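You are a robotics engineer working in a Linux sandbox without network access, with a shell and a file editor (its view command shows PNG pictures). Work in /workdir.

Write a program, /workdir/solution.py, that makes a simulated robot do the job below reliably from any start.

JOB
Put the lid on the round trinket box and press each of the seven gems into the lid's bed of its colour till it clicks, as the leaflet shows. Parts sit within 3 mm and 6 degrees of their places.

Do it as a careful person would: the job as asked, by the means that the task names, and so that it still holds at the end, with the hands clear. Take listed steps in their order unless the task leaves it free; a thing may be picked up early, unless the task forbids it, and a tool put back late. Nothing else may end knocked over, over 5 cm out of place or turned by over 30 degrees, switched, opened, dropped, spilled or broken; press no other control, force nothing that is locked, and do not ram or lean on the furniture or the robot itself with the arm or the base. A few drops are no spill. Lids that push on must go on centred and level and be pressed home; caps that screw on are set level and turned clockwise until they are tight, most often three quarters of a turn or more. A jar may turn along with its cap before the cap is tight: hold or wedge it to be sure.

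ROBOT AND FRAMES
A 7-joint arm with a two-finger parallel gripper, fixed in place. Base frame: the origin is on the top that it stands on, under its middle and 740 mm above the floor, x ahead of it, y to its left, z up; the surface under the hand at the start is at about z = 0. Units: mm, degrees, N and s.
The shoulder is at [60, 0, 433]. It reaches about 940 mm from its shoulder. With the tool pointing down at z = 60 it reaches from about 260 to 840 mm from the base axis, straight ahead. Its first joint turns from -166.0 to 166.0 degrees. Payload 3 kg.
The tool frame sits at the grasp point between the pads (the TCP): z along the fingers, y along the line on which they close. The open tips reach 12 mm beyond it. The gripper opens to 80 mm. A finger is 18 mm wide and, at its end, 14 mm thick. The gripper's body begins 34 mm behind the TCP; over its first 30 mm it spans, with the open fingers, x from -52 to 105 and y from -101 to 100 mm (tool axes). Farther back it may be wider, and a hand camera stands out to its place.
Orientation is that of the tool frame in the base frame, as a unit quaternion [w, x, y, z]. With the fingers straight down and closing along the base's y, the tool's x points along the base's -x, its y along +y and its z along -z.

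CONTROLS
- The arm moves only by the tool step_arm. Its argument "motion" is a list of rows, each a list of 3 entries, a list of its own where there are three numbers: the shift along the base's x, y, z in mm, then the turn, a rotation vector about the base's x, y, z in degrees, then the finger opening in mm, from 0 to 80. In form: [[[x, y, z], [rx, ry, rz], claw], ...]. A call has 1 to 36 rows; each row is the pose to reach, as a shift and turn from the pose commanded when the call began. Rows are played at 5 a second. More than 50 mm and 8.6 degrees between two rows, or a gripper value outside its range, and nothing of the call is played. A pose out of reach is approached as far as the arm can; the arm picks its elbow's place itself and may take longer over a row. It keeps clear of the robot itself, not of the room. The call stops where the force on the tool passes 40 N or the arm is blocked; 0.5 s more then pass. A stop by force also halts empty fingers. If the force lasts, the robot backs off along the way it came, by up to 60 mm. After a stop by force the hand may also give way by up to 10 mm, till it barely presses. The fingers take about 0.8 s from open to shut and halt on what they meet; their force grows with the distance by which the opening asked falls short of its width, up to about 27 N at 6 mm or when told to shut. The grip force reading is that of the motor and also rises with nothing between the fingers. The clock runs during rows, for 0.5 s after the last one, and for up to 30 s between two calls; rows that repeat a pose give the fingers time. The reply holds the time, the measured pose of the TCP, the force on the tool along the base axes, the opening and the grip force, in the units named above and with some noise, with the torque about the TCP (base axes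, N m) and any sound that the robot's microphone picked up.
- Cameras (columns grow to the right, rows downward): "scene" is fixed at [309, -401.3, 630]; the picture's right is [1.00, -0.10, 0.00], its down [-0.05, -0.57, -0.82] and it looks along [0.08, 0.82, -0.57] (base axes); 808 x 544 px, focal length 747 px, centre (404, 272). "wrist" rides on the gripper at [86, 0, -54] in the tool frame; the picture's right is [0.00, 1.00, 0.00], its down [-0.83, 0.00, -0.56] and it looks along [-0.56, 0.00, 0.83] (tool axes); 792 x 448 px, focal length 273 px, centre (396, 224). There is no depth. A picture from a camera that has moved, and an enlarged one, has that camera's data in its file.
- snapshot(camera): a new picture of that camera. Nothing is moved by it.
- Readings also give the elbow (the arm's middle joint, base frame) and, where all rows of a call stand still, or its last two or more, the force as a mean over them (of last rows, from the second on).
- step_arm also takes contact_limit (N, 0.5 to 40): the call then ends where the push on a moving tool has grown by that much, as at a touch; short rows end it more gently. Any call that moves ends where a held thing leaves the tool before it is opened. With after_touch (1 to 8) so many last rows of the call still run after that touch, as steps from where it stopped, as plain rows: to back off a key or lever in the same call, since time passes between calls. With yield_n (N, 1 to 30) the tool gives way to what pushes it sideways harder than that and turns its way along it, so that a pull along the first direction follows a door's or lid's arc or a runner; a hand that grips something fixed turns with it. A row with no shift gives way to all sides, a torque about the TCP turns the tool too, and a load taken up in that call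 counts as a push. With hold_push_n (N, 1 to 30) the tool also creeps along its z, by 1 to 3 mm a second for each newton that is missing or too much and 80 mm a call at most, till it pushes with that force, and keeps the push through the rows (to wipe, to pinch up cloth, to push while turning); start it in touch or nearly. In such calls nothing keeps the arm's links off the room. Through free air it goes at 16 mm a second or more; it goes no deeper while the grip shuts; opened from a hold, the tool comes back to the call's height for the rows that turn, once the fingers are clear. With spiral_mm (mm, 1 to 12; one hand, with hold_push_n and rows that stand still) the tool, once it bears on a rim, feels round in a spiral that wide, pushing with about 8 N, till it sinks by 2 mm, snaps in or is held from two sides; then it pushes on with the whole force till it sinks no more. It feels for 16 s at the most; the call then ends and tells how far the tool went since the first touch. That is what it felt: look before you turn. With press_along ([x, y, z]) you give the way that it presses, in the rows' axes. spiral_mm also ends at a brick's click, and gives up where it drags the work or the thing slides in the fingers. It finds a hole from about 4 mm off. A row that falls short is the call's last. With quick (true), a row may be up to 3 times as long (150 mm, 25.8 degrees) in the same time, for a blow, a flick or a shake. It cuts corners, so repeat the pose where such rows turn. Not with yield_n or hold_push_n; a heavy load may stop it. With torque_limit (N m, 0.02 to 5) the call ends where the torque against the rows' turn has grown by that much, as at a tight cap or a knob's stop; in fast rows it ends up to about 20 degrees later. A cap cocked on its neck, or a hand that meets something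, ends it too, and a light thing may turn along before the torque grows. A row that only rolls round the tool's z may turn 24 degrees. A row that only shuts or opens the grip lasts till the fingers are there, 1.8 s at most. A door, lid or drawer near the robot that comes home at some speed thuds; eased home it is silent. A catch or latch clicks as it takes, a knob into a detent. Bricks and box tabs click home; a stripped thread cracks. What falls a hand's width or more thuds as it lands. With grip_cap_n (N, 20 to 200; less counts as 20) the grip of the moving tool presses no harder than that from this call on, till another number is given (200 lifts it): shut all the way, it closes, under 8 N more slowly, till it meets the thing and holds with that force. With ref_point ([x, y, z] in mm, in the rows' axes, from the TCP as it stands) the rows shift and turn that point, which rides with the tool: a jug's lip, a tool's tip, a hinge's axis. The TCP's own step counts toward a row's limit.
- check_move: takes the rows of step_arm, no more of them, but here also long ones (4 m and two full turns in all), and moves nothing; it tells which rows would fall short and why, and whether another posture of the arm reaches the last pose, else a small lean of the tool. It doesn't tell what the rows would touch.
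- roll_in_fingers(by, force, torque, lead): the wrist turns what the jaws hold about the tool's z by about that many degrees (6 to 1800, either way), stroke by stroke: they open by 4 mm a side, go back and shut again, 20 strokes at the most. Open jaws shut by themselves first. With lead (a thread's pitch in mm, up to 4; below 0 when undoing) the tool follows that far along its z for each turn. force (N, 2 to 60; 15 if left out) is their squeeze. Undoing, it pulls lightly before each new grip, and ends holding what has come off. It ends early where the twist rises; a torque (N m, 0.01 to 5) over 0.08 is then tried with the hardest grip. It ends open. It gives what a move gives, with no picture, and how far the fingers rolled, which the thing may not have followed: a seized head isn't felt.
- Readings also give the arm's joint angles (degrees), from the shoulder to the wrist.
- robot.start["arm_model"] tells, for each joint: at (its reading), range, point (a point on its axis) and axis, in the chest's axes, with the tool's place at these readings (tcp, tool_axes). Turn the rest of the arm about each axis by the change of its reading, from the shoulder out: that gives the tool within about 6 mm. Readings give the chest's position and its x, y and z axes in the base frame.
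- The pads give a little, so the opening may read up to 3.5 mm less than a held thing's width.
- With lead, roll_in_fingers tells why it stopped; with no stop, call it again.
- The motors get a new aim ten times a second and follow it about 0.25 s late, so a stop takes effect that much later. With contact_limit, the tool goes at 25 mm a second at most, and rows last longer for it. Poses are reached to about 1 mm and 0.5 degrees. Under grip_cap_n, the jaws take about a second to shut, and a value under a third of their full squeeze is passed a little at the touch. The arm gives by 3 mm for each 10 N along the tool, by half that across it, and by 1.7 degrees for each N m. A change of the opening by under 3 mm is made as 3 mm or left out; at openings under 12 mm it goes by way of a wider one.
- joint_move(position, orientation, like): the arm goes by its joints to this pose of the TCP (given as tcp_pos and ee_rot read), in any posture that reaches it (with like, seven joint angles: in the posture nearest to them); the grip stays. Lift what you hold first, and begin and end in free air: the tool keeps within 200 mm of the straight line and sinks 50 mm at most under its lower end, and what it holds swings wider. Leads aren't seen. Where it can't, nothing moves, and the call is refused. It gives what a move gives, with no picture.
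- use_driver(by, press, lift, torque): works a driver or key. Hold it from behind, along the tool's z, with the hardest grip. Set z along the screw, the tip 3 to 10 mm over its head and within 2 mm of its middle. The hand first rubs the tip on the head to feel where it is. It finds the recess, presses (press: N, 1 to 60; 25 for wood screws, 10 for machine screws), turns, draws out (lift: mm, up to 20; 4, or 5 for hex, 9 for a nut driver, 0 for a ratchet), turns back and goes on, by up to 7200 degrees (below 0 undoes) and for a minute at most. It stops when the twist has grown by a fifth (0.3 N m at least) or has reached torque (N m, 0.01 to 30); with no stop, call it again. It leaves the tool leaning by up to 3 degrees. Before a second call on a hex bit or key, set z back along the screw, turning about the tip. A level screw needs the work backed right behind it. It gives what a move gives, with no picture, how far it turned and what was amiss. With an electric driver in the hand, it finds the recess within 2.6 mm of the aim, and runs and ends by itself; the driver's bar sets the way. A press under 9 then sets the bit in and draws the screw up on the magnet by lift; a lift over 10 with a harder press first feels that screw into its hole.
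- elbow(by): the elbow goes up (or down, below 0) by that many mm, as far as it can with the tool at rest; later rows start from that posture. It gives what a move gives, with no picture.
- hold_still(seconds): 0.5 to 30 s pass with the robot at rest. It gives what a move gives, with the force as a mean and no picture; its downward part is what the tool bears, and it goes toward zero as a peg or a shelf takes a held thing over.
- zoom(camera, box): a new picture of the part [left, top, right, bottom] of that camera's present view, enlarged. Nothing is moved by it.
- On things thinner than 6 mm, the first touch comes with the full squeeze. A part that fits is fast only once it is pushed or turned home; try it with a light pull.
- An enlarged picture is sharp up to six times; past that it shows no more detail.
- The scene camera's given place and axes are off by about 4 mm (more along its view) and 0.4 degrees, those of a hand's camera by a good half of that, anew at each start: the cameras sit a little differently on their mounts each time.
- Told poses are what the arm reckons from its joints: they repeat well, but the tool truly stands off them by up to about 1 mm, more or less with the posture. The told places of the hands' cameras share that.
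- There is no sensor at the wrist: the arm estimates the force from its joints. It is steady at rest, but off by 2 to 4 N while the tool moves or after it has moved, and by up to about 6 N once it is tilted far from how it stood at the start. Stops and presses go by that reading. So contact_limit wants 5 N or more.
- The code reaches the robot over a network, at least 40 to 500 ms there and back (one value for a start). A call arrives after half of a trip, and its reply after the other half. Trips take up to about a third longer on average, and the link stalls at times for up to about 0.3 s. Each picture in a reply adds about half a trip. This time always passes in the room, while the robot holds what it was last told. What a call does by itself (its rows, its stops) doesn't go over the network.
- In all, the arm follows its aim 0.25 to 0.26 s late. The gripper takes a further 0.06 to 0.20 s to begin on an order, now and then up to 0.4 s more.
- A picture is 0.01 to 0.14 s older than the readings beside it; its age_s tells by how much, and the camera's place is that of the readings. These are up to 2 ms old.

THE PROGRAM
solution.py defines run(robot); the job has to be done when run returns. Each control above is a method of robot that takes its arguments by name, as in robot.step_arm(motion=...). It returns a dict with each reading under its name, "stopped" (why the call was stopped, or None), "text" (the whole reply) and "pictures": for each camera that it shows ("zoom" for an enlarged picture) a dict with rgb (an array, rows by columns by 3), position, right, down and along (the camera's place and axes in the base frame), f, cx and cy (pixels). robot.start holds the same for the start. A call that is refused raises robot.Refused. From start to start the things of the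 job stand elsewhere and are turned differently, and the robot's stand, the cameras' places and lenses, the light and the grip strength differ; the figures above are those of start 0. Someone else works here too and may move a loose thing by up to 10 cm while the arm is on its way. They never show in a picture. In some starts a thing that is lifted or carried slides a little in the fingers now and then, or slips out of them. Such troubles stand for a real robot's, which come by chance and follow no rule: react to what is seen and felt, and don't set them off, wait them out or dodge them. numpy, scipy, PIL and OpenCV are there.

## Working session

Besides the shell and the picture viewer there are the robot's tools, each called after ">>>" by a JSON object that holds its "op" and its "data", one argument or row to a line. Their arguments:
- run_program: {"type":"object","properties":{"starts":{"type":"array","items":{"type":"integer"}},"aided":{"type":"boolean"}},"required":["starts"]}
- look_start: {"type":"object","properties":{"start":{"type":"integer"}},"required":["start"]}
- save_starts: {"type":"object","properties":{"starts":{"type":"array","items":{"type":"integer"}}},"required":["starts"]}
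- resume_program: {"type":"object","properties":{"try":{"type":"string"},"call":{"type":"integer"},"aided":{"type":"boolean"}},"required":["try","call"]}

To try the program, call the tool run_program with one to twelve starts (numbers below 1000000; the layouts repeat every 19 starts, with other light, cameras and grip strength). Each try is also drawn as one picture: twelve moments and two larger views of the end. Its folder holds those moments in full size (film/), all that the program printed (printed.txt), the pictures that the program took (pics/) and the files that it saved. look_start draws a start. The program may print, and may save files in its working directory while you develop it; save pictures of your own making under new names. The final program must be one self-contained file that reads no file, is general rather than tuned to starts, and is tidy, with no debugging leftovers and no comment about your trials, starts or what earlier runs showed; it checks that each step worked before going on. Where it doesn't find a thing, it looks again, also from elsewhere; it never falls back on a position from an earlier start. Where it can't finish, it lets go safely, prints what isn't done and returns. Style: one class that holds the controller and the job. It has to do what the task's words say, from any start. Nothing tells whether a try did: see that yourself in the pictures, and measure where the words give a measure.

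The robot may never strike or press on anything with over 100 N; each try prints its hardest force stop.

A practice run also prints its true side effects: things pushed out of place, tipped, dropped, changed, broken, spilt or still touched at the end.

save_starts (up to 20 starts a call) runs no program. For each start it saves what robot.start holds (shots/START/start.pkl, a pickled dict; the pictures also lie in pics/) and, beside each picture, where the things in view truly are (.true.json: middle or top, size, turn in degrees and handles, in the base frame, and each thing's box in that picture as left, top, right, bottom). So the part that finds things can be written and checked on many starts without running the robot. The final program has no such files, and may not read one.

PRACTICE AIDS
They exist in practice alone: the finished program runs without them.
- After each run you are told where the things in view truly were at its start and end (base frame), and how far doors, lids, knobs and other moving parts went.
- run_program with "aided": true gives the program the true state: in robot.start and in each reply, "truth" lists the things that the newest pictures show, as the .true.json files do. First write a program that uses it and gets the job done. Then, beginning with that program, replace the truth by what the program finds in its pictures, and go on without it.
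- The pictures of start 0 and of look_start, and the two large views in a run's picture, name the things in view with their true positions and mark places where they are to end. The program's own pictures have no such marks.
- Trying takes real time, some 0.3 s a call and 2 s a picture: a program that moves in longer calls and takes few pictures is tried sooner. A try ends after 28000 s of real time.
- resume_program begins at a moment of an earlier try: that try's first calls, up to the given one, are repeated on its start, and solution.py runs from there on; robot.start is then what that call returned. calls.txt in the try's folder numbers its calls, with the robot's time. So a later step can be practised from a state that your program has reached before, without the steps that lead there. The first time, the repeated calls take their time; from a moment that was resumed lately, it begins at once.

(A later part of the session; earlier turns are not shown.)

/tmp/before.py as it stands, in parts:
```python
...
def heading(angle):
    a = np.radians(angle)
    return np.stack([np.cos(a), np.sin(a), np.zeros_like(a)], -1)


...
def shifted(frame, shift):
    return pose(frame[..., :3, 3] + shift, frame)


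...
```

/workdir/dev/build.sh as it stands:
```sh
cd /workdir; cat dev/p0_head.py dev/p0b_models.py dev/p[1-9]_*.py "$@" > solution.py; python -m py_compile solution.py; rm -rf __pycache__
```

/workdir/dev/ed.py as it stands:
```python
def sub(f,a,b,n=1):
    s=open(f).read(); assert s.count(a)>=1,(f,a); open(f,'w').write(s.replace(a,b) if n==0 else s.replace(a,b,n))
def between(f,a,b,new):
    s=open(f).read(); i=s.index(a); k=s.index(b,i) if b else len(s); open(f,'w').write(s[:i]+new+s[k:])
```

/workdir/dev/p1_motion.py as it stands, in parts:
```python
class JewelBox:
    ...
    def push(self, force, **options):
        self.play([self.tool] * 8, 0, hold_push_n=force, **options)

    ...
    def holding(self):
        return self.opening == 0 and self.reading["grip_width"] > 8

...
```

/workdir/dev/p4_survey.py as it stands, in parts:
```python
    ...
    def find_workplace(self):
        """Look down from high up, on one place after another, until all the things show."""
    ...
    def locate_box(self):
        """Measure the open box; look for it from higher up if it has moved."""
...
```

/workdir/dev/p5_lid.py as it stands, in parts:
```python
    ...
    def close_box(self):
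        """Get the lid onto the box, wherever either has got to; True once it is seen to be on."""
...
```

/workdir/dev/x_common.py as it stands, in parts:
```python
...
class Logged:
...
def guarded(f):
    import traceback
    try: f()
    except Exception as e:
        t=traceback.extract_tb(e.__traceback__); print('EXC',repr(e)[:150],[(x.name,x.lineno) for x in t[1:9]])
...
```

>>> {"op": "resume_program", "data": {
  "try": "045_start234",
  "call": 37
}}

```text
start 234: the program ran to its end; ended at 86 s after 0 calls; force stops 1, the hardest at 40 N; side effects: none; picture: runs/048_start234/film.png
truly, at the start (base frame, mm): round trinket box middle [505.0, 90.0, 25.0], turned 0.0 degrees; trinket box lid middle [303.0, 105.0, 26.0], turned -9.0 degrees; red teardrop gem middle [741.0, 9.0, 14.0], turned 51.0 degrees; orange teardrop gem middle [644.0, 100.0, 14.0], turned 60.0 degrees; yellow teardrop gem middle [767.0, 96.0, 14.0], turned -75.0 degrees; green teardrop gem middle [656.0, 196.0, 12.0], turned 158.0 degrees; blue teardrop gem middle [760.0, 143.0, 14.0], turned -50.0 degrees; purple teardrop gem middle [753.0, 211.0, 6.0], turned -11.0 degrees; round pink gem middle [606.0, 166.0, 10.0], turned -112.0 degrees; lid board middle [303.0, 105.0, 3.0], turned -9.0 degrees
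truly, at the end (base frame, mm): round trinket box middle [504.0, 90.0, 25.0], turned -2.0 degrees; trinket box lid middle [505.0, 90.0, 63.0], turned -3.0 degrees; red teardrop gem middle [741.0, 9.0, 14.0], turned 51.0 degrees; orange teardrop gem middle [644.0, 100.0, 14.0], turned 60.0 degrees; yellow teardrop gem middle [767.0, 96.0, 14.0], turned -75.0 degrees; green teardrop gem middle [656.0, 196.0, 12.0], turned 158.0 degrees; blue teardrop gem middle [760.0, 143.0, 14.0], turned -50.0 degrees; purple teardrop gem middle [753.0, 211.0, 6.0], turned -11.0 degrees; round pink gem middle [606.0, 166.0, 10.0], turned -112.0 degrees; jewelled box leaflet middle [461.0, 347.0, 133.0], turned -2.0 degrees; gem board middle [695.0, 100.0, 3.0], turned 0.0 degrees; lid board middle [303.0, 105.0, 3.0], turned -9.0 degrees
time_s: 85.8
tcp_pos: [520.0, 135.1, 210.5]
ee_rot: [-0.001, 0.288, 0.958, -0.001]
force: [-0.4, -2.5, -0.3]
mean force: [-0.22, -1.92, -0.28]
ft_torque: [0.38, 0.05, -0.07]
grip_width: 80.1
grasp_force: 0.1
joint angles: [1.0, 12.6, 14.5, 141.3, -6.9, 26.8, 54.8]
elbow: [205.9, 22.9, 723.9]
joints allow a turn about the tool's z of: [70.0, -300.0]
chest position: [0.0, -0.0, 433.0]
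chest axes: [[1.0, 0.0, 0.0], [0.0, 1.0, 0.0], [0.0, 0.0, 1.0]]
stops so far: 1, the hardest at 40 N
```

```bash
cd /workdir && sed -n 20,130p runs/045_start234/calls.txt | awk '{printf "%s%s:%s ", $1, substr($4,1,2), $2}'; echo; sed -n 26,48p runs/046_start234/log.txt | grep -v TRUTH | cut -c1-250; cat dev/p5_lid.py
```

```text
20st:46.9 21zo:47.2 22st:50.3 23st:52.1 24st:53.4 25st:55.9 26st:59.4 27zo:59.7 28zo:60.3 29st:62.8 30st:65.8 31st:72.7 32st:75.1 33st:77.7 34st:78.9 35st:81.2 36st:83.1 37st:85.8 38zo:86.1 39st:91.4 40st:93.1 41el:94.2 42zo:94.6 43st:97.7 44el:99.1 45zo:99.4 46st:104.0 47zo:104.3 48st:108.2 49zo:108.5 50st:112.4 51zo:112.8 52st:117.4 53zo:117.8 54st:122.7 55el:124.2 56zo:124.6 57st:128.7 58zo:129.1 59st:133.0 60zo:133.3 61st:138.6 62zo:139.0 63st:142.2 64zo:142.6 65st:147.0 66zo:147.4 67st:152.1 68zo:152.4 69st:155.8 70zo:156.2 71st:160.4 72zo:160.8 73st:165.0 74zo:165.4 75st:169.1 76zo:169.5 77st:174.1 78zo:174.5 79st:179.2 80zo:179.5 81st:182.8 82zo:183.2 83st:187.9 84zo:188.3 85st:192.8 86zo:193.3 87st:196.3 88zo:196.7 89st:201.2 90zo:201.5 91st:206.0 92zo:206.3 93st:211.5 94zo:211.8 95st:213.7 96st:216.2 97st:218.0 98st:219.9 99st:224.0 100zo:224.4 101zo:224.9 102st:227.2 103st:229.8 104st:232.3 105st:233.6 106st:235.6 107st:237.5 108st:241.3 109zo:241.6 110st:243.4 111st:246.0 112st:247.7 113st:249.5 114st:253.4 115zo:253.8 116zo:254.4 117st:256.6 118st:259.4 119st:261.9 120st:263.2 121st:265.2 122st:267.1 123st:272.5 124zo:272.9 125st:274.8 126st:277.3 127st:279.0 128st:280.8 129st:285.3 130zo:285.7 
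14 zoom
15 36.4 step_arm {'motion': (13, [-155.0, -10.0, -26.0], [-0.0, 0.0, -63.0], 80.0)} -> [386.1, 111.1, 173.5] pol [19, 345, 19, 0, 0] q [0, 4, 17, 165, -5, 11, -61] w 80.1 F [-0.8, -2.1, -0.1]   
16 zoom
17 40.7 step_arm {'motion': (14, [-73.0, 78.0, -0.0], [-0.0, -0.0, -80.0], 80.0)} -> [314.3, 188.4, 174.0] pol [37, 316, -78, 0, 0] q [18, 1, 18, 170, -1, 9, 33] w 80.1 F [0.9, 0.7, 0.8]   
18 zoom
19 43.9 step_arm {'motion': (8, [31.0, -66.0, -59.0], [-0.0, -0.0, -23.0], 56.0)} -> [344.8, 122.9, 114.9] pol [23, 310, -88, 0, 0] q [24, 17, -4, 167, -16, -4, 54] w 55.9 F [-0.5, -3.8, 0.3]   
20 46.1 step_arm {'motion': (7, [-42.0, -18.0, -51.0], [0.0, -0.0, -0.0], 56.0)} -> [303.1, 103.6, 64.3] pol [23, 264, -87, 0, 0] q [29, 32, -8, 169, -13, -22, 53] w 55.9 F [0.1, -1.3, 0.8]   
21 zoom
22 49.5 step_arm {'motion': (10, [0.0, 1.0, -24.0], [-0.0, 0.0, -0.0], 56.0), 'contact_limit': 7} -> [303.4, 104.8, 39.8] pol [23, 265, -88, 0, 0] q [29, 38, -8, 166, -12, -24, 53] w 55.9 F [1.0, -1.8, -0.6]   
23 51.4 step_arm {'motion': (3, [0.0, 0.0, 0.0], [0.0, -0.0, 0.0], 0.0)} -> [303.4, 104.7, 39.8] pol [23, 265, -88, 0, 0] q [29, 38, -8, 166, -12, -24, 53] w 27.7 F [0.5, -2.1, -0.6]   
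24 52.7 step_arm {'motion': (2, [0.0, 0.0, 6.0], [0.0, -0.0, 0.0], 0.0)} -> [303.3, 105.0, 44.7] pol [23, 265, -88, 0, 0] q [29, 37, -8, 166, -12, -24, 53] w 27.7 F [0.5, -0.6, -4.0]   
25 55.1 step_arm {'motion': (8, [57.0, -4.0, 53.0], [0.0, -0.0, 0.0], 0.0)} -> [360.2, 101.0, 98.0] pol [19, 317, -83, 0, 0] q [20, 22, -5, 165, -17, -6, 51] w 27.7 F [-0.7, -1.2, -3.7]   
26 58.4 step_arm {'motion': (12, [180.0, -17.0, 0.0], [-0.0, -0.0, 9.0], 0.0)} -> [540.6, 84.1, 98.7] pol [10, 488, -65, 0, 0] q [-1, 31, 8, 136, -17, 14, 33] w 27.7 F [-0.1, -1.2, -3.4]   
27 zoom
28 zoom
29 61.8 step_arm {'motion': (7, [-36.0, 6.0, -8.0], [-0.0, 0.0, 0.0], 0.0)} -> [504.9, 89.5, 90.3] pol [11, 454, -66, 0, 0] q [2, 30, 6, 141, -19, 10, 36] w 27.7 F [0.7, -1.7, -4.0]   
30 65.1 step_arm {'motion': (15, [0.0, 1.0, -20.0], [0.0, -0.0, -0.0], 0.0), 'contact_limit': 7} -> [505.0, 90.2, 76.9] pol [11, 454, -67, 0, 0] q [3, 33, 5, 140, -19, 8, 36] w 27.7 F [0.1, 0.4, -0.4] stopped in row 12: the force on the tool changed 

    # ---------------------------------------------------------------- taking and letting go

    def pick_up(self, grasp, step=3.0):
        """Lower the open fingers to the grasp and shut them; False if they met something first, or hold nothing."""
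        if self.feel(grasp, step) and gap_between(self.tool, grasp) > 2.5:
            return False
        if not self.grip(0):
            self.grip(0)
        return self.holding()

    def setbacks(self, grasps):
        """How often grasps like each of these have failed."""
        return sum((np.linalg.norm((grasps - failed)[:, :3, 3], axis=1) < 12)
                   & (np.linalg.norm(rotvec_of(grasps @ inverse(failed)), axis=1) < 18)
                   for failed in self.failed_grasps)

    def holds_width(self, width):
        return self.holding() and abs(self.reading["grip_width"] + PAD_GIVE - width) < 2.5

    def let_go(self, spread=9.0):
        """Stop pushing, open the fingers and draw them back."""
        push = self.reading.get("mean force", self.reading["force"])[2]
        if push > 8:
            self.move(shifted(self.tool, UP * 0.3 * (push - 5)))
        if self.opening == 0:
            self.grip(min(80.0, max(self.reading["grip_width"] + spread, 24.0)))
        self.load = None
        self.move(shifted(self.tool, 10 * UP - 22 * self.tool[:3, 2]), 10.0)

    def accept(self, frame, share):
        """Trust a pose that a picture bears out, or one that was doubted before and then measured anew."""
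        trusted = share > 0.55 or self.doubted is not None and gap_between(frame, self.doubted) < 1.5
        self.doubted = None if trusted else frame
        return trusted

    # ---------------------------------------------------------------- the lid

    def confirm_lid(self, freedom):
        """Check in one picture that the lid is where it is thought to be, and correct its pose."""
        view = self.close_up(self.around(self.lid[:3, 3], 70))
        lid, share = self.fit(self.lid_edges, self.lid, [view], 2.5, freedom, brightness=0.1)
        self.note('confirm_lid', round(share, 2), (inverse(self.lid) @ lid)[:3, 3].round(1), rotvec_of(inverse(self.lid) @ lid).round(1))
        if share > 0.55:
            self.lid = lid
        return self.accept(self.lid, share)

    def lid_place(self):
        """Where the lid belongs: on the box, with the red bed toward the leaflet."""
        return level_pose(*self.box[:2, 3], LID_SEATED, bearing(self.row[:3, 0]))

    def take_lid(self, place):
        """Take the lid by its knob, to bring it to the place; gives its pose in the tool frame, or None."""
        holds = np.array([h["tool"] for h in LID_HOLDS])
        grasps, ends = self.lid @ holds, place @ holds
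        opening = 40.0 if self.lid_is_on() else 56.0
        room = np.min([self.clearance(part, opening, ["lid"])
                       for part in (grasps, shifted(grasps, UP * 50), shifted(ends, UP * 15))], 0)
        outward = unit((self.lid[:3, 3] - SHOULDER) * [1, 1, 0])
        aside = outward * max(0.0, 300 - (self.lid[:3, 3] - SHOULDER) @ outward)
        cost = (np.minimum(self.strain(shifted(grasps, aside)), 20) + np.minimum(self.strain(ends), 3)
                + 0.2 * np.maximum(12 - room, 0) + [h["cost"] for h in LID_HOLDS] + self.setbacks(grasps))
        best = np.argmin(cost + np.where(room > 0, 0, 50 - 10 * room))
        self.opening = opening
        self.note('take_lid', best, room[best], cost[best])
        above = shifted(grasps[best] @ pose(-75 * UP), 1.3 * aside)
        if self.travel(above) and self.move(grasps[best] @ pose(-24 * UP), 15.0, 2):
            if not self.confirm_lid([3, 3, 0.3, 0.5, 0.5, 4]):
                return None
            if self.pick_up(self.lid @ holds[best]) and self.holds_width(2 * KNOB_RADIUS):
                return inverse(self.tool) @ self.lid
        self.failed_grasps.append(grasps[best])
        return None

    def lift_lid(self, held):
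        """Raise the lid till it clears the box, moving toward the box if it starts far from it."""
        lid = self.tool @ held
        way = (self.box - lid)[:3, 3] * [1, 1, 0]
        self.move(shifted(self.tool, UP * 6), 3.0, 0)
        nearer = unit(way) * np.clip(np.linalg.norm(way) - 145, 0, 60)
        self.move(shifted(self.tool, nearer + UP * max(0, LID_SEATED + 16 - lid[2, 3])), 12.0)

    def lay_lid(self, held):
        """Carry the lid over the box, measure both, lower it and press it home; False if that was not possible."""
        over = shifted(self.lid_place(), UP * 22) @ inverse(held)
        self.play(self.arc(self.tool, over @ pose([-35, 0, 0]), 20.0), 2)
        if not self.holding():
            return False
        rim = self.close_up(self.around(self.box[:3, 3] + UP * BOX_HEIGHT, 80))
        box, share = self.fit(box_edges, self.box, [rim], 3.0, [1.5, 1.5, 0.1, 0.1, 0.1, 0.1])
        self.note('box', round(share, 2), (box - self.box)[:3, 3].round(1))
        self.lid, self.load = self.tool @ held, None
        if share < 0.6 or not self.confirm_lid([1.5, 1.5, 1.5, 2, 2, 3]):
            return False
        self.box = box if gap_between(box, self.box) > 1.5 else self.box
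        home = self.lid_place() @ inverse(self.lid) @ self.tool
        self.move(shifted(home, UP * 14), 10.0, 3)
        self.feel(shifted(home, -UP * 6), 1.5)
        self.note('lid touch', (self.tool - home)[:3, 3].round(1))
        if self.holding() and self.tool[2, 3] > home[2, 3] + 3:
            self.push(15, spiral_mm=6)
        if not self.holding() or abs(self.tool[2, 3] - home[2, 3]) > 3.5:
            return False
        self.push(12)
        self.push(22)
        return True

    def lay_lid_aside(self, held):
        """Lay the lid flat on the bare table."""
        self.lid, self.load = None, apply(held, LID_BODY)
        self.lift_lid(held)
        for spot in self.free_spots()[:40:4]:
            ends = pose(spot + UP * LID_HEIGHT, turn(np.outer(np.arange(0, 360, 10), UP))) @ inverse(held)
            end = ends[np.argmin(self.strain(ends) + angle_between(ends[:, :3, 0], self.tool[:3, 0]) / 200)]
            if not self.holding() or self.travel(shifted(end, UP * (LID_SEATED + 5))):
                break
        if self.holding():
            self.feel(shifted(self.tool, -UP * ((self.tool @ held)[2, 3] - LID_HEIGHT + 4)), 4.0)

    def close_box(self):
        """Get the lid onto the box, wherever either has got to; True once it is seen to be on."""
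        for _ in range(8):
            if not self.locate_lid():
                return False
            self.note('lid at', self.lid[:3, 3].round(1), rotvec_of(self.lid).round(1))
            if self.lid_is_on() and self.lid_pressed:
                return True
            held, in_doubt = self.take_lid(self.lid_place()), False
            if held is not None:
                self.load = apply(held, LID_BODY)
                self.lift_lid(held)
                self.lid_pressed = self.holding() and angle_between(held[:3, 2], -UP) < 6 and self.lay_lid(held)
                in_doubt = self.holding() and not self.lid_pressed
                if in_doubt:
                    self.lay_lid_aside(held)
                lid = self.tool @ held
                below = level_pose(*lid[:2, 3], min(lid[2, 3], 45), bearing(lid[:3, 0]))
                self.lid = self.lid_place() if self.lid_pressed else below
            self.let_go(28.0)
            if in_doubt:
                self.locate_box()
        return False

    def drag_lid(self, shift, spin):
        """Take the knob of the closed box, ease the lid off the rim, shift and turn it, and press it home again."""
        held = self.take_lid(nudged(self.lid, np.r_[shift, spin]))
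        if held is not None:
            slack = 2 * UP + LID_PLAY * shift / max(np.linalg.norm(shift), 5)
            goal = nudged(self.lid, np.r_[shift + slack, spin]) @ inverse(held)
            self.move(shifted(self.tool, 2 * UP))
            for _ in range(3):
                if not self.holding() or self.move(goal, 4.0, contact_limit=22):
                    break
            self.note('drawn', (self.tool @ held - self.lid)[:3, 3].round(1))
            self.move(shifted(self.tool, -slack))
            if self.holding():
                self.push(12)
            self.lid = self.tool @ held
            self.box = pose(self.lid[:3, 3] * [1, 1, 0])
        self.let_go(12.0)

    def draw_box(self, spot):
        """Bring the closed box to a spot, with the lid facing as in the leaflet; True once it is seen there."""
        for tries_left in (3, 2, 1, 0):
            shift, spin = spot - self.box[:3, 3], UP * rotvec_of(self.lid_place() @ inverse(self.lid))
            self.note('draw_box', shift.round(1), spin.round(1))
            if np.linalg.norm(shift) < 5 and np.linalg.norm(spin) < 2.5:
                return True
            if tries_left:
                self.drag_lid(shift, spin)
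            if not (tries_left and self.close_box()):
                return False

    def restore_box(self):
        """Square the lid, and bring the box back if it was drawn aside."""
        if self.draw_box((self.box if self.box_home is None else self.box_home)[:3, 3]):
            self.box_home = None
```

>>> {"op": "resume_program", "data": {
  "try": "045_start234",
  "call": 31
}}

```text
start 234: the program ran to its end; ended at 73 s after 0 calls; force stops 1, the hardest at 40 N; side effects: jewel lid is still touched; picture: runs/049_start234/film.png
truly, at the start (base frame, mm): round trinket box middle [505.0, 90.0, 25.0], turned 0.0 degrees; trinket box lid middle [303.0, 105.0, 26.0], turned -9.0 degrees; red teardrop gem middle [741.0, 9.0, 14.0], turned 51.0 degrees; orange teardrop gem middle [644.0, 100.0, 14.0], turned 60.0 degrees; yellow teardrop gem middle [767.0, 96.0, 14.0], turned -75.0 degrees; green teardrop gem middle [656.0, 196.0, 12.0], turned 158.0 degrees; blue teardrop gem middle [760.0, 143.0, 14.0], turned -50.0 degrees; purple teardrop gem middle [753.0, 211.0, 6.0], turned -11.0 degrees; round pink gem middle [606.0, 166.0, 10.0], turned -112.0 degrees; lid board middle [303.0, 105.0, 3.0], turned -9.0 degrees
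truly, at the end (base frame, mm): round trinket box middle [504.0, 90.0, 25.0], turned -2.0 degrees; trinket box lid middle [504.0, 90.0, 63.0], turned -2.0 degrees; red teardrop gem middle [741.0, 9.0, 14.0], turned 51.0 degrees; orange teardrop gem middle [644.0, 100.0, 14.0], turned 60.0 degrees; yellow teardrop gem middle [767.0, 96.0, 14.0], turned -75.0 degrees; green teardrop gem middle [656.0, 196.0, 12.0], turned 158.0 degrees; blue teardrop gem middle [760.0, 143.0, 14.0], turned -50.0 degrees; purple teardrop gem middle [753.0, 211.0, 6.0], turned -11.0 degrees; round pink gem middle [606.0, 166.0, 10.0], turned -112.0 degrees; gem board middle [695.0, 100.0, 3.0], turned 0.0 degrees; lid board middle [303.0, 105.0, 3.0], turned -9.0 degrees; jewelled box leaflet middle [461.0, 347.0, 133.0], turned -2.0 degrees
time_s: 72.7
tcp_pos: [505.4, 89.6, 76.7]
ee_rot: [-0.004, 0.077, 0.997, 0.0]
force: [-1.2, -0.5, -2.5]
mean force: [-1.1, -2.09, 4.05]
ft_torque: [0.11, -0.34, -0.2]
grip_width: 27.5
grasp_force: 43.3
joint angles: [2.6, 32.8, 5.1, 140.0, -19.1, 8.1, 34.6]
elbow: [299.9, 17.9, 653.9]
joints allow a turn about the tool's z of: [150.0, -280.0]
the tool went since the first touch: [-0.5, 0.0, -0.5]
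chest position: [0.0, -0.0, 433.0]
chest axes: [[1.0, 0.0, 0.0], [0.0, 1.0, 0.0], [0.0, 0.0, 1.0]]
stops so far: 1, the hardest at 40 N
stopped in row 8: the force on the tool passed its limit at 40 N (the readings are from after the stop); the commanded pose is now the measured one
```

>>> {"op": "resume_program", "data": {
  "try": "045_start234",
  "call": 94
}}

```text
start 234: the program ran to its end; ended at 212 s after 0 calls; force stops 0; side effects: none; picture: runs/050_start234/film.png
truly, at the start (base frame, mm): round trinket box middle [505.0, 90.0, 25.0], turned 0.0 degrees; trinket box lid middle [303.0, 105.0, 26.0], turned -9.0 degrees; red teardrop gem middle [741.0, 9.0, 14.0], turned 51.0 degrees; orange teardrop gem middle [644.0, 100.0, 14.0], turned 60.0 degrees; yellow teardrop gem middle [767.0, 96.0, 14.0], turned -75.0 degrees; green teardrop gem middle [656.0, 196.0, 12.0], turned 158.0 degrees; blue teardrop gem middle [760.0, 143.0, 14.0], turned -50.0 degrees; purple teardrop gem middle [753.0, 211.0, 6.0], turned -11.0 degrees; round pink gem middle [606.0, 166.0, 10.0], turned -112.0 degrees; lid board middle [303.0, 105.0, 3.0], turned -9.0 degrees
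truly, at the end (base frame, mm): round trinket box middle [504.0, 90.0, 25.0], turned -2.0 degrees; trinket box lid middle [505.0, 90.0, 63.0], turned -3.0 degrees; red teardrop gem middle [741.0, 9.0, 14.0], turned 51.0 degrees; orange teardrop gem middle [644.0, 100.0, 14.0], turned 60.0 degrees; yellow teardrop gem middle [767.0, 96.0, 14.0], turned -75.0 degrees; green teardrop gem middle [656.0, 196.0, 12.0], turned 158.0 degrees; blue teardrop gem middle [760.0, 143.0, 14.0], turned -50.0 degrees; purple teardrop gem middle [753.0, 211.0, 6.0], turned -11.0 degrees; round pink gem middle [606.0, 166.0, 10.0], turned -112.0 degrees; gem board middle [695.0, 100.0, 3.0], turned 0.0 degrees; pink t-shirt middle [961.0, 362.0, 26.0], its own corners (two of the hem, then the upper outer ends) [[968.0, 380.0, 1.0], [910.0, 345.0, 1.0], [874.0, 324.0, 5.0], [1034.0, 428.0, 1.0]], the middle of its top edge [846.0, 361.0, 1.0], 24% lying open; jewelled box leaflet middle [461.0, 347.0, 133.0], turned -2.0 degrees
5.89 times; it has an f, cx and cy of its own
```

>>> {"op": "resume_program", "data": {
  "try": "045_start234",
  "call": 30
}}

```text
start 234: the program ran to its end; ended at 66 s after 0 calls; force stops 0; side effects: jewel lid is still touched; picture: runs/051_start234/film.png
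truly, at the start (base frame, mm): round trinket box middle [505.0, 90.0, 25.0], turned 0.0 degrees; trinket box lid middle [303.0, 105.0, 26.0], turned -9.0 degrees; red teardrop gem middle [741.0, 9.0, 14.0], turned 51.0 degrees; orange teardrop gem middle [644.0, 100.0, 14.0], turned 60.0 degrees; yellow teardrop gem middle [767.0, 96.0, 14.0], turned -75.0 degrees; green teardrop gem middle [656.0, 196.0, 12.0], turned 158.0 degrees; blue teardrop gem middle [760.0, 143.0, 14.0], turned -50.0 degrees; purple teardrop gem middle [753.0, 211.0, 6.0], turned -11.0 degrees; round pink gem middle [606.0, 166.0, 10.0], turned -112.0 degrees; lid board middle [303.0, 105.0, 3.0], turned -9.0 degrees
truly, at the end (base frame, mm): round trinket box middle [505.0, 90.0, 25.0], turned 0.0 degrees; trinket box lid middle [504.0, 90.0, 65.0], turned -1.0 degrees; red teardrop gem middle [741.0, 9.0, 14.0], turned 51.0 degrees; orange teardrop gem middle [644.0, 100.0, 14.0], turned 60.0 degrees; yellow teardrop gem middle [767.0, 96.0, 14.0], turned -75.0 degrees; green teardrop gem middle [656.0, 196.0, 12.0], turned 158.0 degrees; blue teardrop gem middle [760.0, 143.0, 14.0], turned -50.0 degrees; purple teardrop gem middle [753.0, 211.0, 6.0], turned -11.0 degrees; round pink gem middle [606.0, 166.0, 10.0], turned -112.0 degrees; gem board middle [695.0, 100.0, 3.0], turned 0.0 degrees; lid board middle [303.0, 105.0, 3.0], turned -9.0 degrees; jewelled box leaflet middle [461.0, 347.0, 133.0], turned -2.0 degrees
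time_s: 65.8
tcp_pos: [505.8, 89.3, 80.0]
ee_rot: [-0.002, 0.089, 0.996, 0.002]
force: [-1.1, -2.4, -3.9]
ft_torque: [0.39, -0.44, -0.1]
grip_width: 27.5
grasp_force: 43.4
joint angles: [2.3, 32.3, 5.3, 140.3, -18.8, 8.1, 35.7]
elbow: [297.9, 17.0, 656.1]
joints allow a turn about the tool's z of: [140.0, -280.0]
chest position: [0.0, -0.0, 433.0]
chest axes: [[1.0, 0.0, 0.0], [0.0, 1.0, 0.0], [0.0, 0.0, 1.0]]
stopped in row 11: the force on the tool changed by as much as was asked; the commanded pose now lies on the row's line, as far along as the tool got
```

>>> {"op": "resume_program", "data": {
  "try": "045_start234",
  "call": 93
}}

```text
start 234: the program ran to its end; ended at 212 s after 0 calls; force stops 0; side effects: none; picture: runs/052_start234/film.png
truly, at the start (base frame, mm): round trinket box middle [505.0, 90.0, 25.0], turned 0.0 degrees; trinket box lid middle [303.0, 105.0, 26.0], turned -9.0 degrees; red teardrop gem middle [741.0, 9.0, 14.0], turned 51.0 degrees; orange teardrop gem middle [644.0, 100.0, 14.0], turned 60.0 degrees; yellow teardrop gem middle [767.0, 96.0, 14.0], turned -75.0 degrees; green teardrop gem middle [656.0, 196.0, 12.0], turned 158.0 degrees; blue teardrop gem middle [760.0, 143.0, 14.0], turned -50.0 degrees; purple teardrop gem middle [753.0, 211.0, 6.0], turned -11.0 degrees; round pink gem middle [606.0, 166.0, 10.0], turned -112.0 degrees; lid board middle [303.0, 105.0, 3.0], turned -9.0 degrees
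truly, at the end (base frame, mm): round trinket box middle [504.0, 90.0, 25.0], turned -2.0 degrees; trinket box lid middle [505.0, 90.0, 63.0], turned -3.0 degrees; red teardrop gem middle [741.0, 9.0, 14.0], turned 51.0 degrees; orange teardrop gem middle [644.0, 100.0, 14.0], turned 60.0 degrees; yellow teardrop gem middle [767.0, 96.0, 14.0], turned -75.0 degrees; green teardrop gem middle [656.0, 196.0, 12.0], turned 158.0 degrees; blue teardrop gem middle [760.0, 143.0, 14.0], turned -50.0 degrees; purple teardrop gem middle [753.0, 211.0, 6.0], turned -11.0 degrees; round pink gem middle [606.0, 166.0, 10.0], turned -112.0 degrees; gem board middle [695.0, 100.0, 3.0], turned 0.0 degrees; pink t-shirt middle [961.0, 362.0, 26.0], its own corners (two of the hem, then the upper outer ends) [[968.0, 380.0, 1.0], [910.0, 345.0, 1.0], [874.0, 324.0, 5.0], [1034.0, 428.0, 1.0]], the middle of its top edge [846.0, 361.0, 1.0], 24% lying open; jewelled box leaflet middle [461.0, 347.0, 133.0], turned -2.0 degrees
time_s: 211.5
tcp_pos: [767.1, 93.0, 64.8]
ee_rot: [0.0, -0.5, 0.866, -0.003]
force: [-1.1, -0.8, 1.8]
mean force: [-0.51, -0.67, 0.92]
ft_torque: [0.33, -0.11, 0.06]
grip_width: 25.5
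grasp_force: 0.1
joint angles: [10.2, 61.0, -3.3, 79.4, 4.0, 39.7, -54.4]
elbow: [371.9, 51.9, 513.9]
joints allow a turn about the tool's z of: [190.0, -180.0]
chest position: [0.0, -0.0, 433.0]
chest axes: [[1.0, 0.0, 0.0], [0.0, 1.0, 0.0], [0.0, 0.0, 1.0]]
stops so far: 1, the hardest at 40 N
```

```bash
cd /workdir && grep -h "lid touch" runs/*/notes.txt | sed 's/.*lid touch//' | cut -c1-50 | awk '{gsub(/[\[\]]/," "); print $3}' | sort -n | tr '\n' ' '; echo; grep -H "lid touch" runs/*/notes.txt | awk '{s=$0; sub(/.*lid touch/,"",s); gsub(/[\[\]]/," ",s); split(s,a," "); if (a[3]>2.5) print}' | cut -c1-170; grep -h "spiral" runs/*/log.txt | grep "'hold_push_n': 15" | cut -c1-260 | head
```

```text
-0.6 -0.5 -0.5 -0.4 -0.3 -0.3 -0.3 -0.3 -0.2 -0.2 -0.2 -0.2 -0.2 -0.1 -0.1 -0.1 -0.1 -0.1 -0. -0. -0. -0. 0. 0. 0. 0. 0. 0. 0. 0.1 0.1 0.1 0.2 0.2 0.2 0.2 0.2 0.3 0.3 0.3 0.3 0.4 0.4 0.4 0.5 0.5 0.6 0.6 0.6 0.7 1.1 1.2 1.2 3. 4.4 5. 
runs/026_start14/notes.txt:[72 #32] lid touch [0.4 0.3 3. ] | F [0, 1, -3] w 27.7 stopped in row 11: the force on the tool changed b 
runs/029_start5/notes.txt:[68 #37] lid touch [ 0.6 -0.2  4.4] | F [-2, 0, -4] w 27.0 stopped in row 9: the force on the tool changed by 
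runs/039_start202/notes.txt:[66 #35] lid touch [-0.3  0.5  5. ] | F [-2, -1, -3] w 27.0 stopped in row 8: the force on the tool changed by 
38 78.3 step_arm {'motion': (8, [0.0, 0.0, 0.0], [0.0, -0.0, -0.0], 0.0), 'hold_push_n': 15, 'spiral_mm': 6} -> [240.2, -404.1, 76.1] pol [-66, 442, -39, 1, 0] q [-81, 33, 9, 141, -33, 9, 19] w 27.0 F [-0.5, -0.1, -1.0] stopped in row 8: it sank and bears agai
36 71.7 step_arm {'motion': (8, [0.0, 0.0, 0.0], [0.0, -0.0, -0.0], 0.0), 'hold_push_n': 15, 'spiral_mm': 6} -> [446.9, 180.9, 76.1] pol [25, 427, 81, 0, 0] q [3, 33, 13, 142, -49, 9, -89] w 27.0 F [-0.8, 0.0, -3.9] stopped in row 8: it sank and bears again, o
```

>>> {"op": "resume_program", "data": {
  "try": "045_start234",
  "call": 165
}}

```text
start 234: the program ran to its end; ended at 366 s after 0 calls; force stops 0; side effects: none; picture: runs/053_start234/film.png
truly, at the start (base frame, mm): round trinket box middle [505.0, 90.0, 25.0], turned 0.0 degrees; trinket box lid middle [303.0, 105.0, 26.0], turned -9.0 degrees; red teardrop gem middle [741.0, 9.0, 14.0], turned 51.0 degrees; orange teardrop gem middle [644.0, 100.0, 14.0], turned 60.0 degrees; yellow teardrop gem middle [767.0, 96.0, 14.0], turned -75.0 degrees; green teardrop gem middle [656.0, 196.0, 12.0], turned 158.0 degrees; blue teardrop gem middle [760.0, 143.0, 14.0], turned -50.0 degrees; purple teardrop gem middle [753.0, 211.0, 6.0], turned -11.0 degrees; round pink gem middle [606.0, 166.0, 10.0], turned -112.0 degrees; lid board middle [303.0, 105.0, 3.0], turned -9.0 degrees
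truly, at the end (base frame, mm): round trinket box middle [504.0, 90.0, 25.0], turned -2.0 degrees; trinket box lid middle [505.0, 91.0, 63.0], turned -3.0 degrees; red teardrop gem middle [507.0, 133.0, 64.0], turned -3.0 degrees; orange teardrop gem middle [543.0, 111.0, 64.0], turned -3.0 degrees; yellow teardrop gem middle [541.0, 66.0, 64.0], turned -4.0 degrees; green teardrop gem middle [656.0, 196.0, 12.0], turned 158.0 degrees; blue teardrop gem middle [760.0, 143.0, 14.0], turned -50.0 degrees; purple teardrop gem middle [561.0, -111.0, 8.0], turned 156.0 degrees; round pink gem middle [607.0, 166.0, 10.0], turned -113.0 degrees; gem board middle [695.0, 100.0, 3.0], turned 0.0 degrees; lid board middle [303.0, 105.0, 3.0], turned -9.0 degrees; jewelled box leaflet middle [461.0, 347.0, 133.0], turned -2.0 degrees
time_s: 365.5
tcp_pos: [589.8, -90.4, 87.3]
ee_rot: [0.001, 0.443, 0.897, 0.0]
force: [1.5, -0.6, 0.6]
mean force: [0.34, -0.85, 0.99]
ft_torque: [0.29, 0.06, -0.17]
grip_width: 80.1
grasp_force: 0.1
joint angles: [10.7, 39.1, -16.6, 124.2, 30.7, 20.5, 21.2]
elbow: [319.9, 24.9, 627.9]
joints allow a turn about the tool's z of: [120.0, -290.0]
chest position: [0.0, -0.0, 433.0]
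chest axes: [[1.0, 0.0, 0.0], [0.0, 1.0, 0.0], [0.0, 0.0, 1.0]]
stops so far: 1, the hardest at 40 N
```

>>> {"op": "resume_program", "data": {
  "try": "045_start234",
  "call": 278
}}

```text
start 234: the program ran to its end; ended at 615 s after 0 calls; force stops 1, the hardest at 40 N; side effects: jewel lid is still touched; picture: runs/054_start234/film.png
truly, at the start (base frame, mm): round trinket box middle [505.0, 90.0, 25.0], turned 0.0 degrees; trinket box lid middle [303.0, 105.0, 26.0], turned -9.0 degrees; red teardrop gem middle [741.0, 9.0, 14.0], turned 51.0 degrees; orange teardrop gem middle [644.0, 100.0, 14.0], turned 60.0 degrees; yellow teardrop gem middle [767.0, 96.0, 14.0], turned -75.0 degrees; green teardrop gem middle [656.0, 196.0, 12.0], turned 158.0 degrees; blue teardrop gem middle [760.0, 143.0, 14.0], turned -50.0 degrees; purple teardrop gem middle [753.0, 211.0, 6.0], turned -11.0 degrees; round pink gem middle [606.0, 166.0, 10.0], turned -112.0 degrees; lid board middle [303.0, 105.0, 3.0], turned -9.0 degrees
truly, at the end (base frame, mm): round trinket box middle [505.0, 91.0, 25.0], turned -2.0 degrees; trinket box lid middle [506.0, 91.0, 63.0], turned -3.0 degrees; red teardrop gem middle [508.0, 133.0, 64.0], turned -3.0 degrees; orange teardrop gem middle [544.0, 112.0, 64.0], turned -4.0 degrees; yellow teardrop gem middle [541.0, 66.0, 64.0], turned -4.0 degrees; green teardrop gem middle [503.0, 49.0, 64.0], turned -4.0 degrees; blue teardrop gem middle [467.0, 70.0, 64.0], turned -3.0 degrees; purple teardrop gem middle [470.0, 116.0, 64.0], turned -3.0 degrees; round pink gem middle [506.0, 91.0, 86.0], turned 89.0 degrees; gem board middle [695.0, 100.0, 3.0], turned 0.0 degrees; lid board middle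 [303.0, 105.0, 3.0], turned -9.0 degrees; jewelled box leaflet middle [461.0, 347.0, 133.0], turned -2.0 degrees
time_s: 615.0
tcp_pos: [506.0, 90.6, 76.7]
ee_rot: [-0.002, 0.286, 0.958, 0.0]
force: [-0.2, -2.5, 2.9]
mean force: [-0.35, -1.59, 1.25]
ft_torque: [0.65, 0.08, -0.09]
grip_width: 27.0
grasp_force: 43.3
joint angles: [18.2, 32.7, -3.7, 140.1, 15.8, 7.7, 32.6]
elbow: [289.9, 69.9, 653.9]
joints allow a turn about the tool's z of: [120.0, -300.0]
chest position: [0.0, -0.0, 433.0]
chest axes: [[1.0, 0.0, 0.0], [0.0, 1.0, 0.0001], [0.0, -0.0001, 1.0]]
stops so far: 2, the hardest at 40 N
stopped in row 2: the force on the tool passed its limit at 40 N (the readings are from after the stop); the commanded pose is now the measured one
```

```bash
cd /workdir && python - <<'E'
import sys; sys.path.insert(0,'dev')
from ed import *
sub('dev/p5_lid.py','''        if self.holding() and self.tool[2, 3] > home[2, 3] + 3:
            self.push(15, spiral_mm=6)
''','''        for force, search in ((8, {}), (15, {"spiral_mm": 6})):
            if self.holding() and self.tool[2, 3] > home[2, 3] + 1.8:
                self.push(force, **search)
                self.note('lid push', force, (self.tool - home)[:3, 3].round(1))
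''')
E
cat dev/p7_job.py; cat > dev/x_off.py <<'E'
# practice only: aims the lid a little off the box at the first go, and stops once the lid is on
def run(robot):
    j=JewelBox(Logged(robot))
    rng=np.random.default_rng(int(abs(robot.start['pictures']['scene']['position'][0])*10))
    off=heading(rng.uniform(0,360))*rng.uniform(1.0,2.8)
    old=j.lid_place; count=[0]; lay=j.lay_lid
    def lay_lid(held):
        count[0]+=1
        if count[0]==1: j.lid_place=lambda: shifted(old(),off)
        r=lay(held); j.lid_place=old; return r
    j.lay_lid=lay_lid
    notes=[]; note=JewelBox.note
    JewelBox.note=lambda s,*a:(notes.append(a[1:]) if a[0] in('lid touch','lid push') else None,note(s,*a))
    def go():
        print(j.find_workplace(),j.locate_box(),j.close_box(),'off',off.round(1),count,notes)
    guarded(go)
E
sh dev/build.sh dev/x_common.py dev/x_off.py
```

```text
    # ---------------------------------------------------------------- the job

    def is_home(self, colour, views):
        """True if the views show a gem of that colour square and deep in its bed."""
        bed = self.lid @ BEDS[colour]
        fits = [self.fit(partial(seated_edges, colour), shifted(bed, UP * z), views, 1.5, [1, 1, 2, 1, 1, 1])
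                for z in (0, 2)]
        frame, share = max(fits, key=lambda f: f[1])
        seen = self.stone_colour(shape_of(colour), frame, views)[0]
        self.note('is_home', colour, seen, round(share, 2), (inverse(bed) @ frame)[:3, 3].round(1), rotvec_of(inverse(bed) @ frame).round(1))
        return share > 0.45 and gap_between(frame, bed) < 1.4 and (seen == colour or colour == "pink")

    def check_gems(self):
        """Look the lid over; a gem that is not seen home in its bed no longer counts as seated."""
        views = self.looks(self.lid[:3, 3], 72, 200, [(110, 55), (200, 55), (290, 55)])
        if len(views) > 1:
            self.lid = self.fit(self.lid_edges, self.lid, views, 2.0, [2, 2, 2, 1, 1, 2], brightness=0.1)[0]
            self.seated = [colour for colour in self.seated if self.is_home(colour, views)]

    def release(self):
        """Set down whatever is still held, and take the hand clear."""
        if self.holding():
            self.feel(shifted(self.tool, -UP * (self.tool[2, 3] - 10)), 4.0)
            self.let_go(20.0)
        self.load = None
        self.move(self.eased(shifted(self.tool, UP * max(0, 200 - self.tool[2, 3]))))

    def attempt(self, step, *arguments):
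        """Run a step; if it breaks off, free the hand and count it as failed."""
        try:
            return step(*arguments)
        except (self.robot.Refused, RuntimeError, ValueError) as error:
            print(f"{step.__name__} broke off: {error}")
            self.release()
            return False

    def work(self):
        """Close the box and seat the gems in the leaflet's order, then go over what the last look finds amiss."""
        if not (self.attempt(self.find_workplace) and self.attempt(self.locate_box)):
            return
        for rounds_left in (4, 3, 2, 1, 0):
            if not self.attempt(self.close_box):
                continue
            self.attempt(self.restore_box)
            if self.seated:
                self.attempt(self.check_gems)
            left = [colour for colour in ORDER if colour not in self.seated]
            if not left or not rounds_left:
                return
            for colour in left:
                self.dump(f'state_{colour}.pkl')
                self.attempt(self.set_gem, colour)

    def run(self):
        self.work()
        self.release()
        undone = [] if self.lid_is_on() else ["the lid is not on the box"]
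        undone += [] if self.box_home is None else ["the box is not back in its place"]
        undone += [f"the {colour} gem is not in its bed" for colour in ORDER if colour not in self.seated]
        print(f"Not done: {'; '.join(undone)}." if undone else "The lid is on and all seven gems are in their beds.")


def run(robot):
    JewelBox(robot).run()
```

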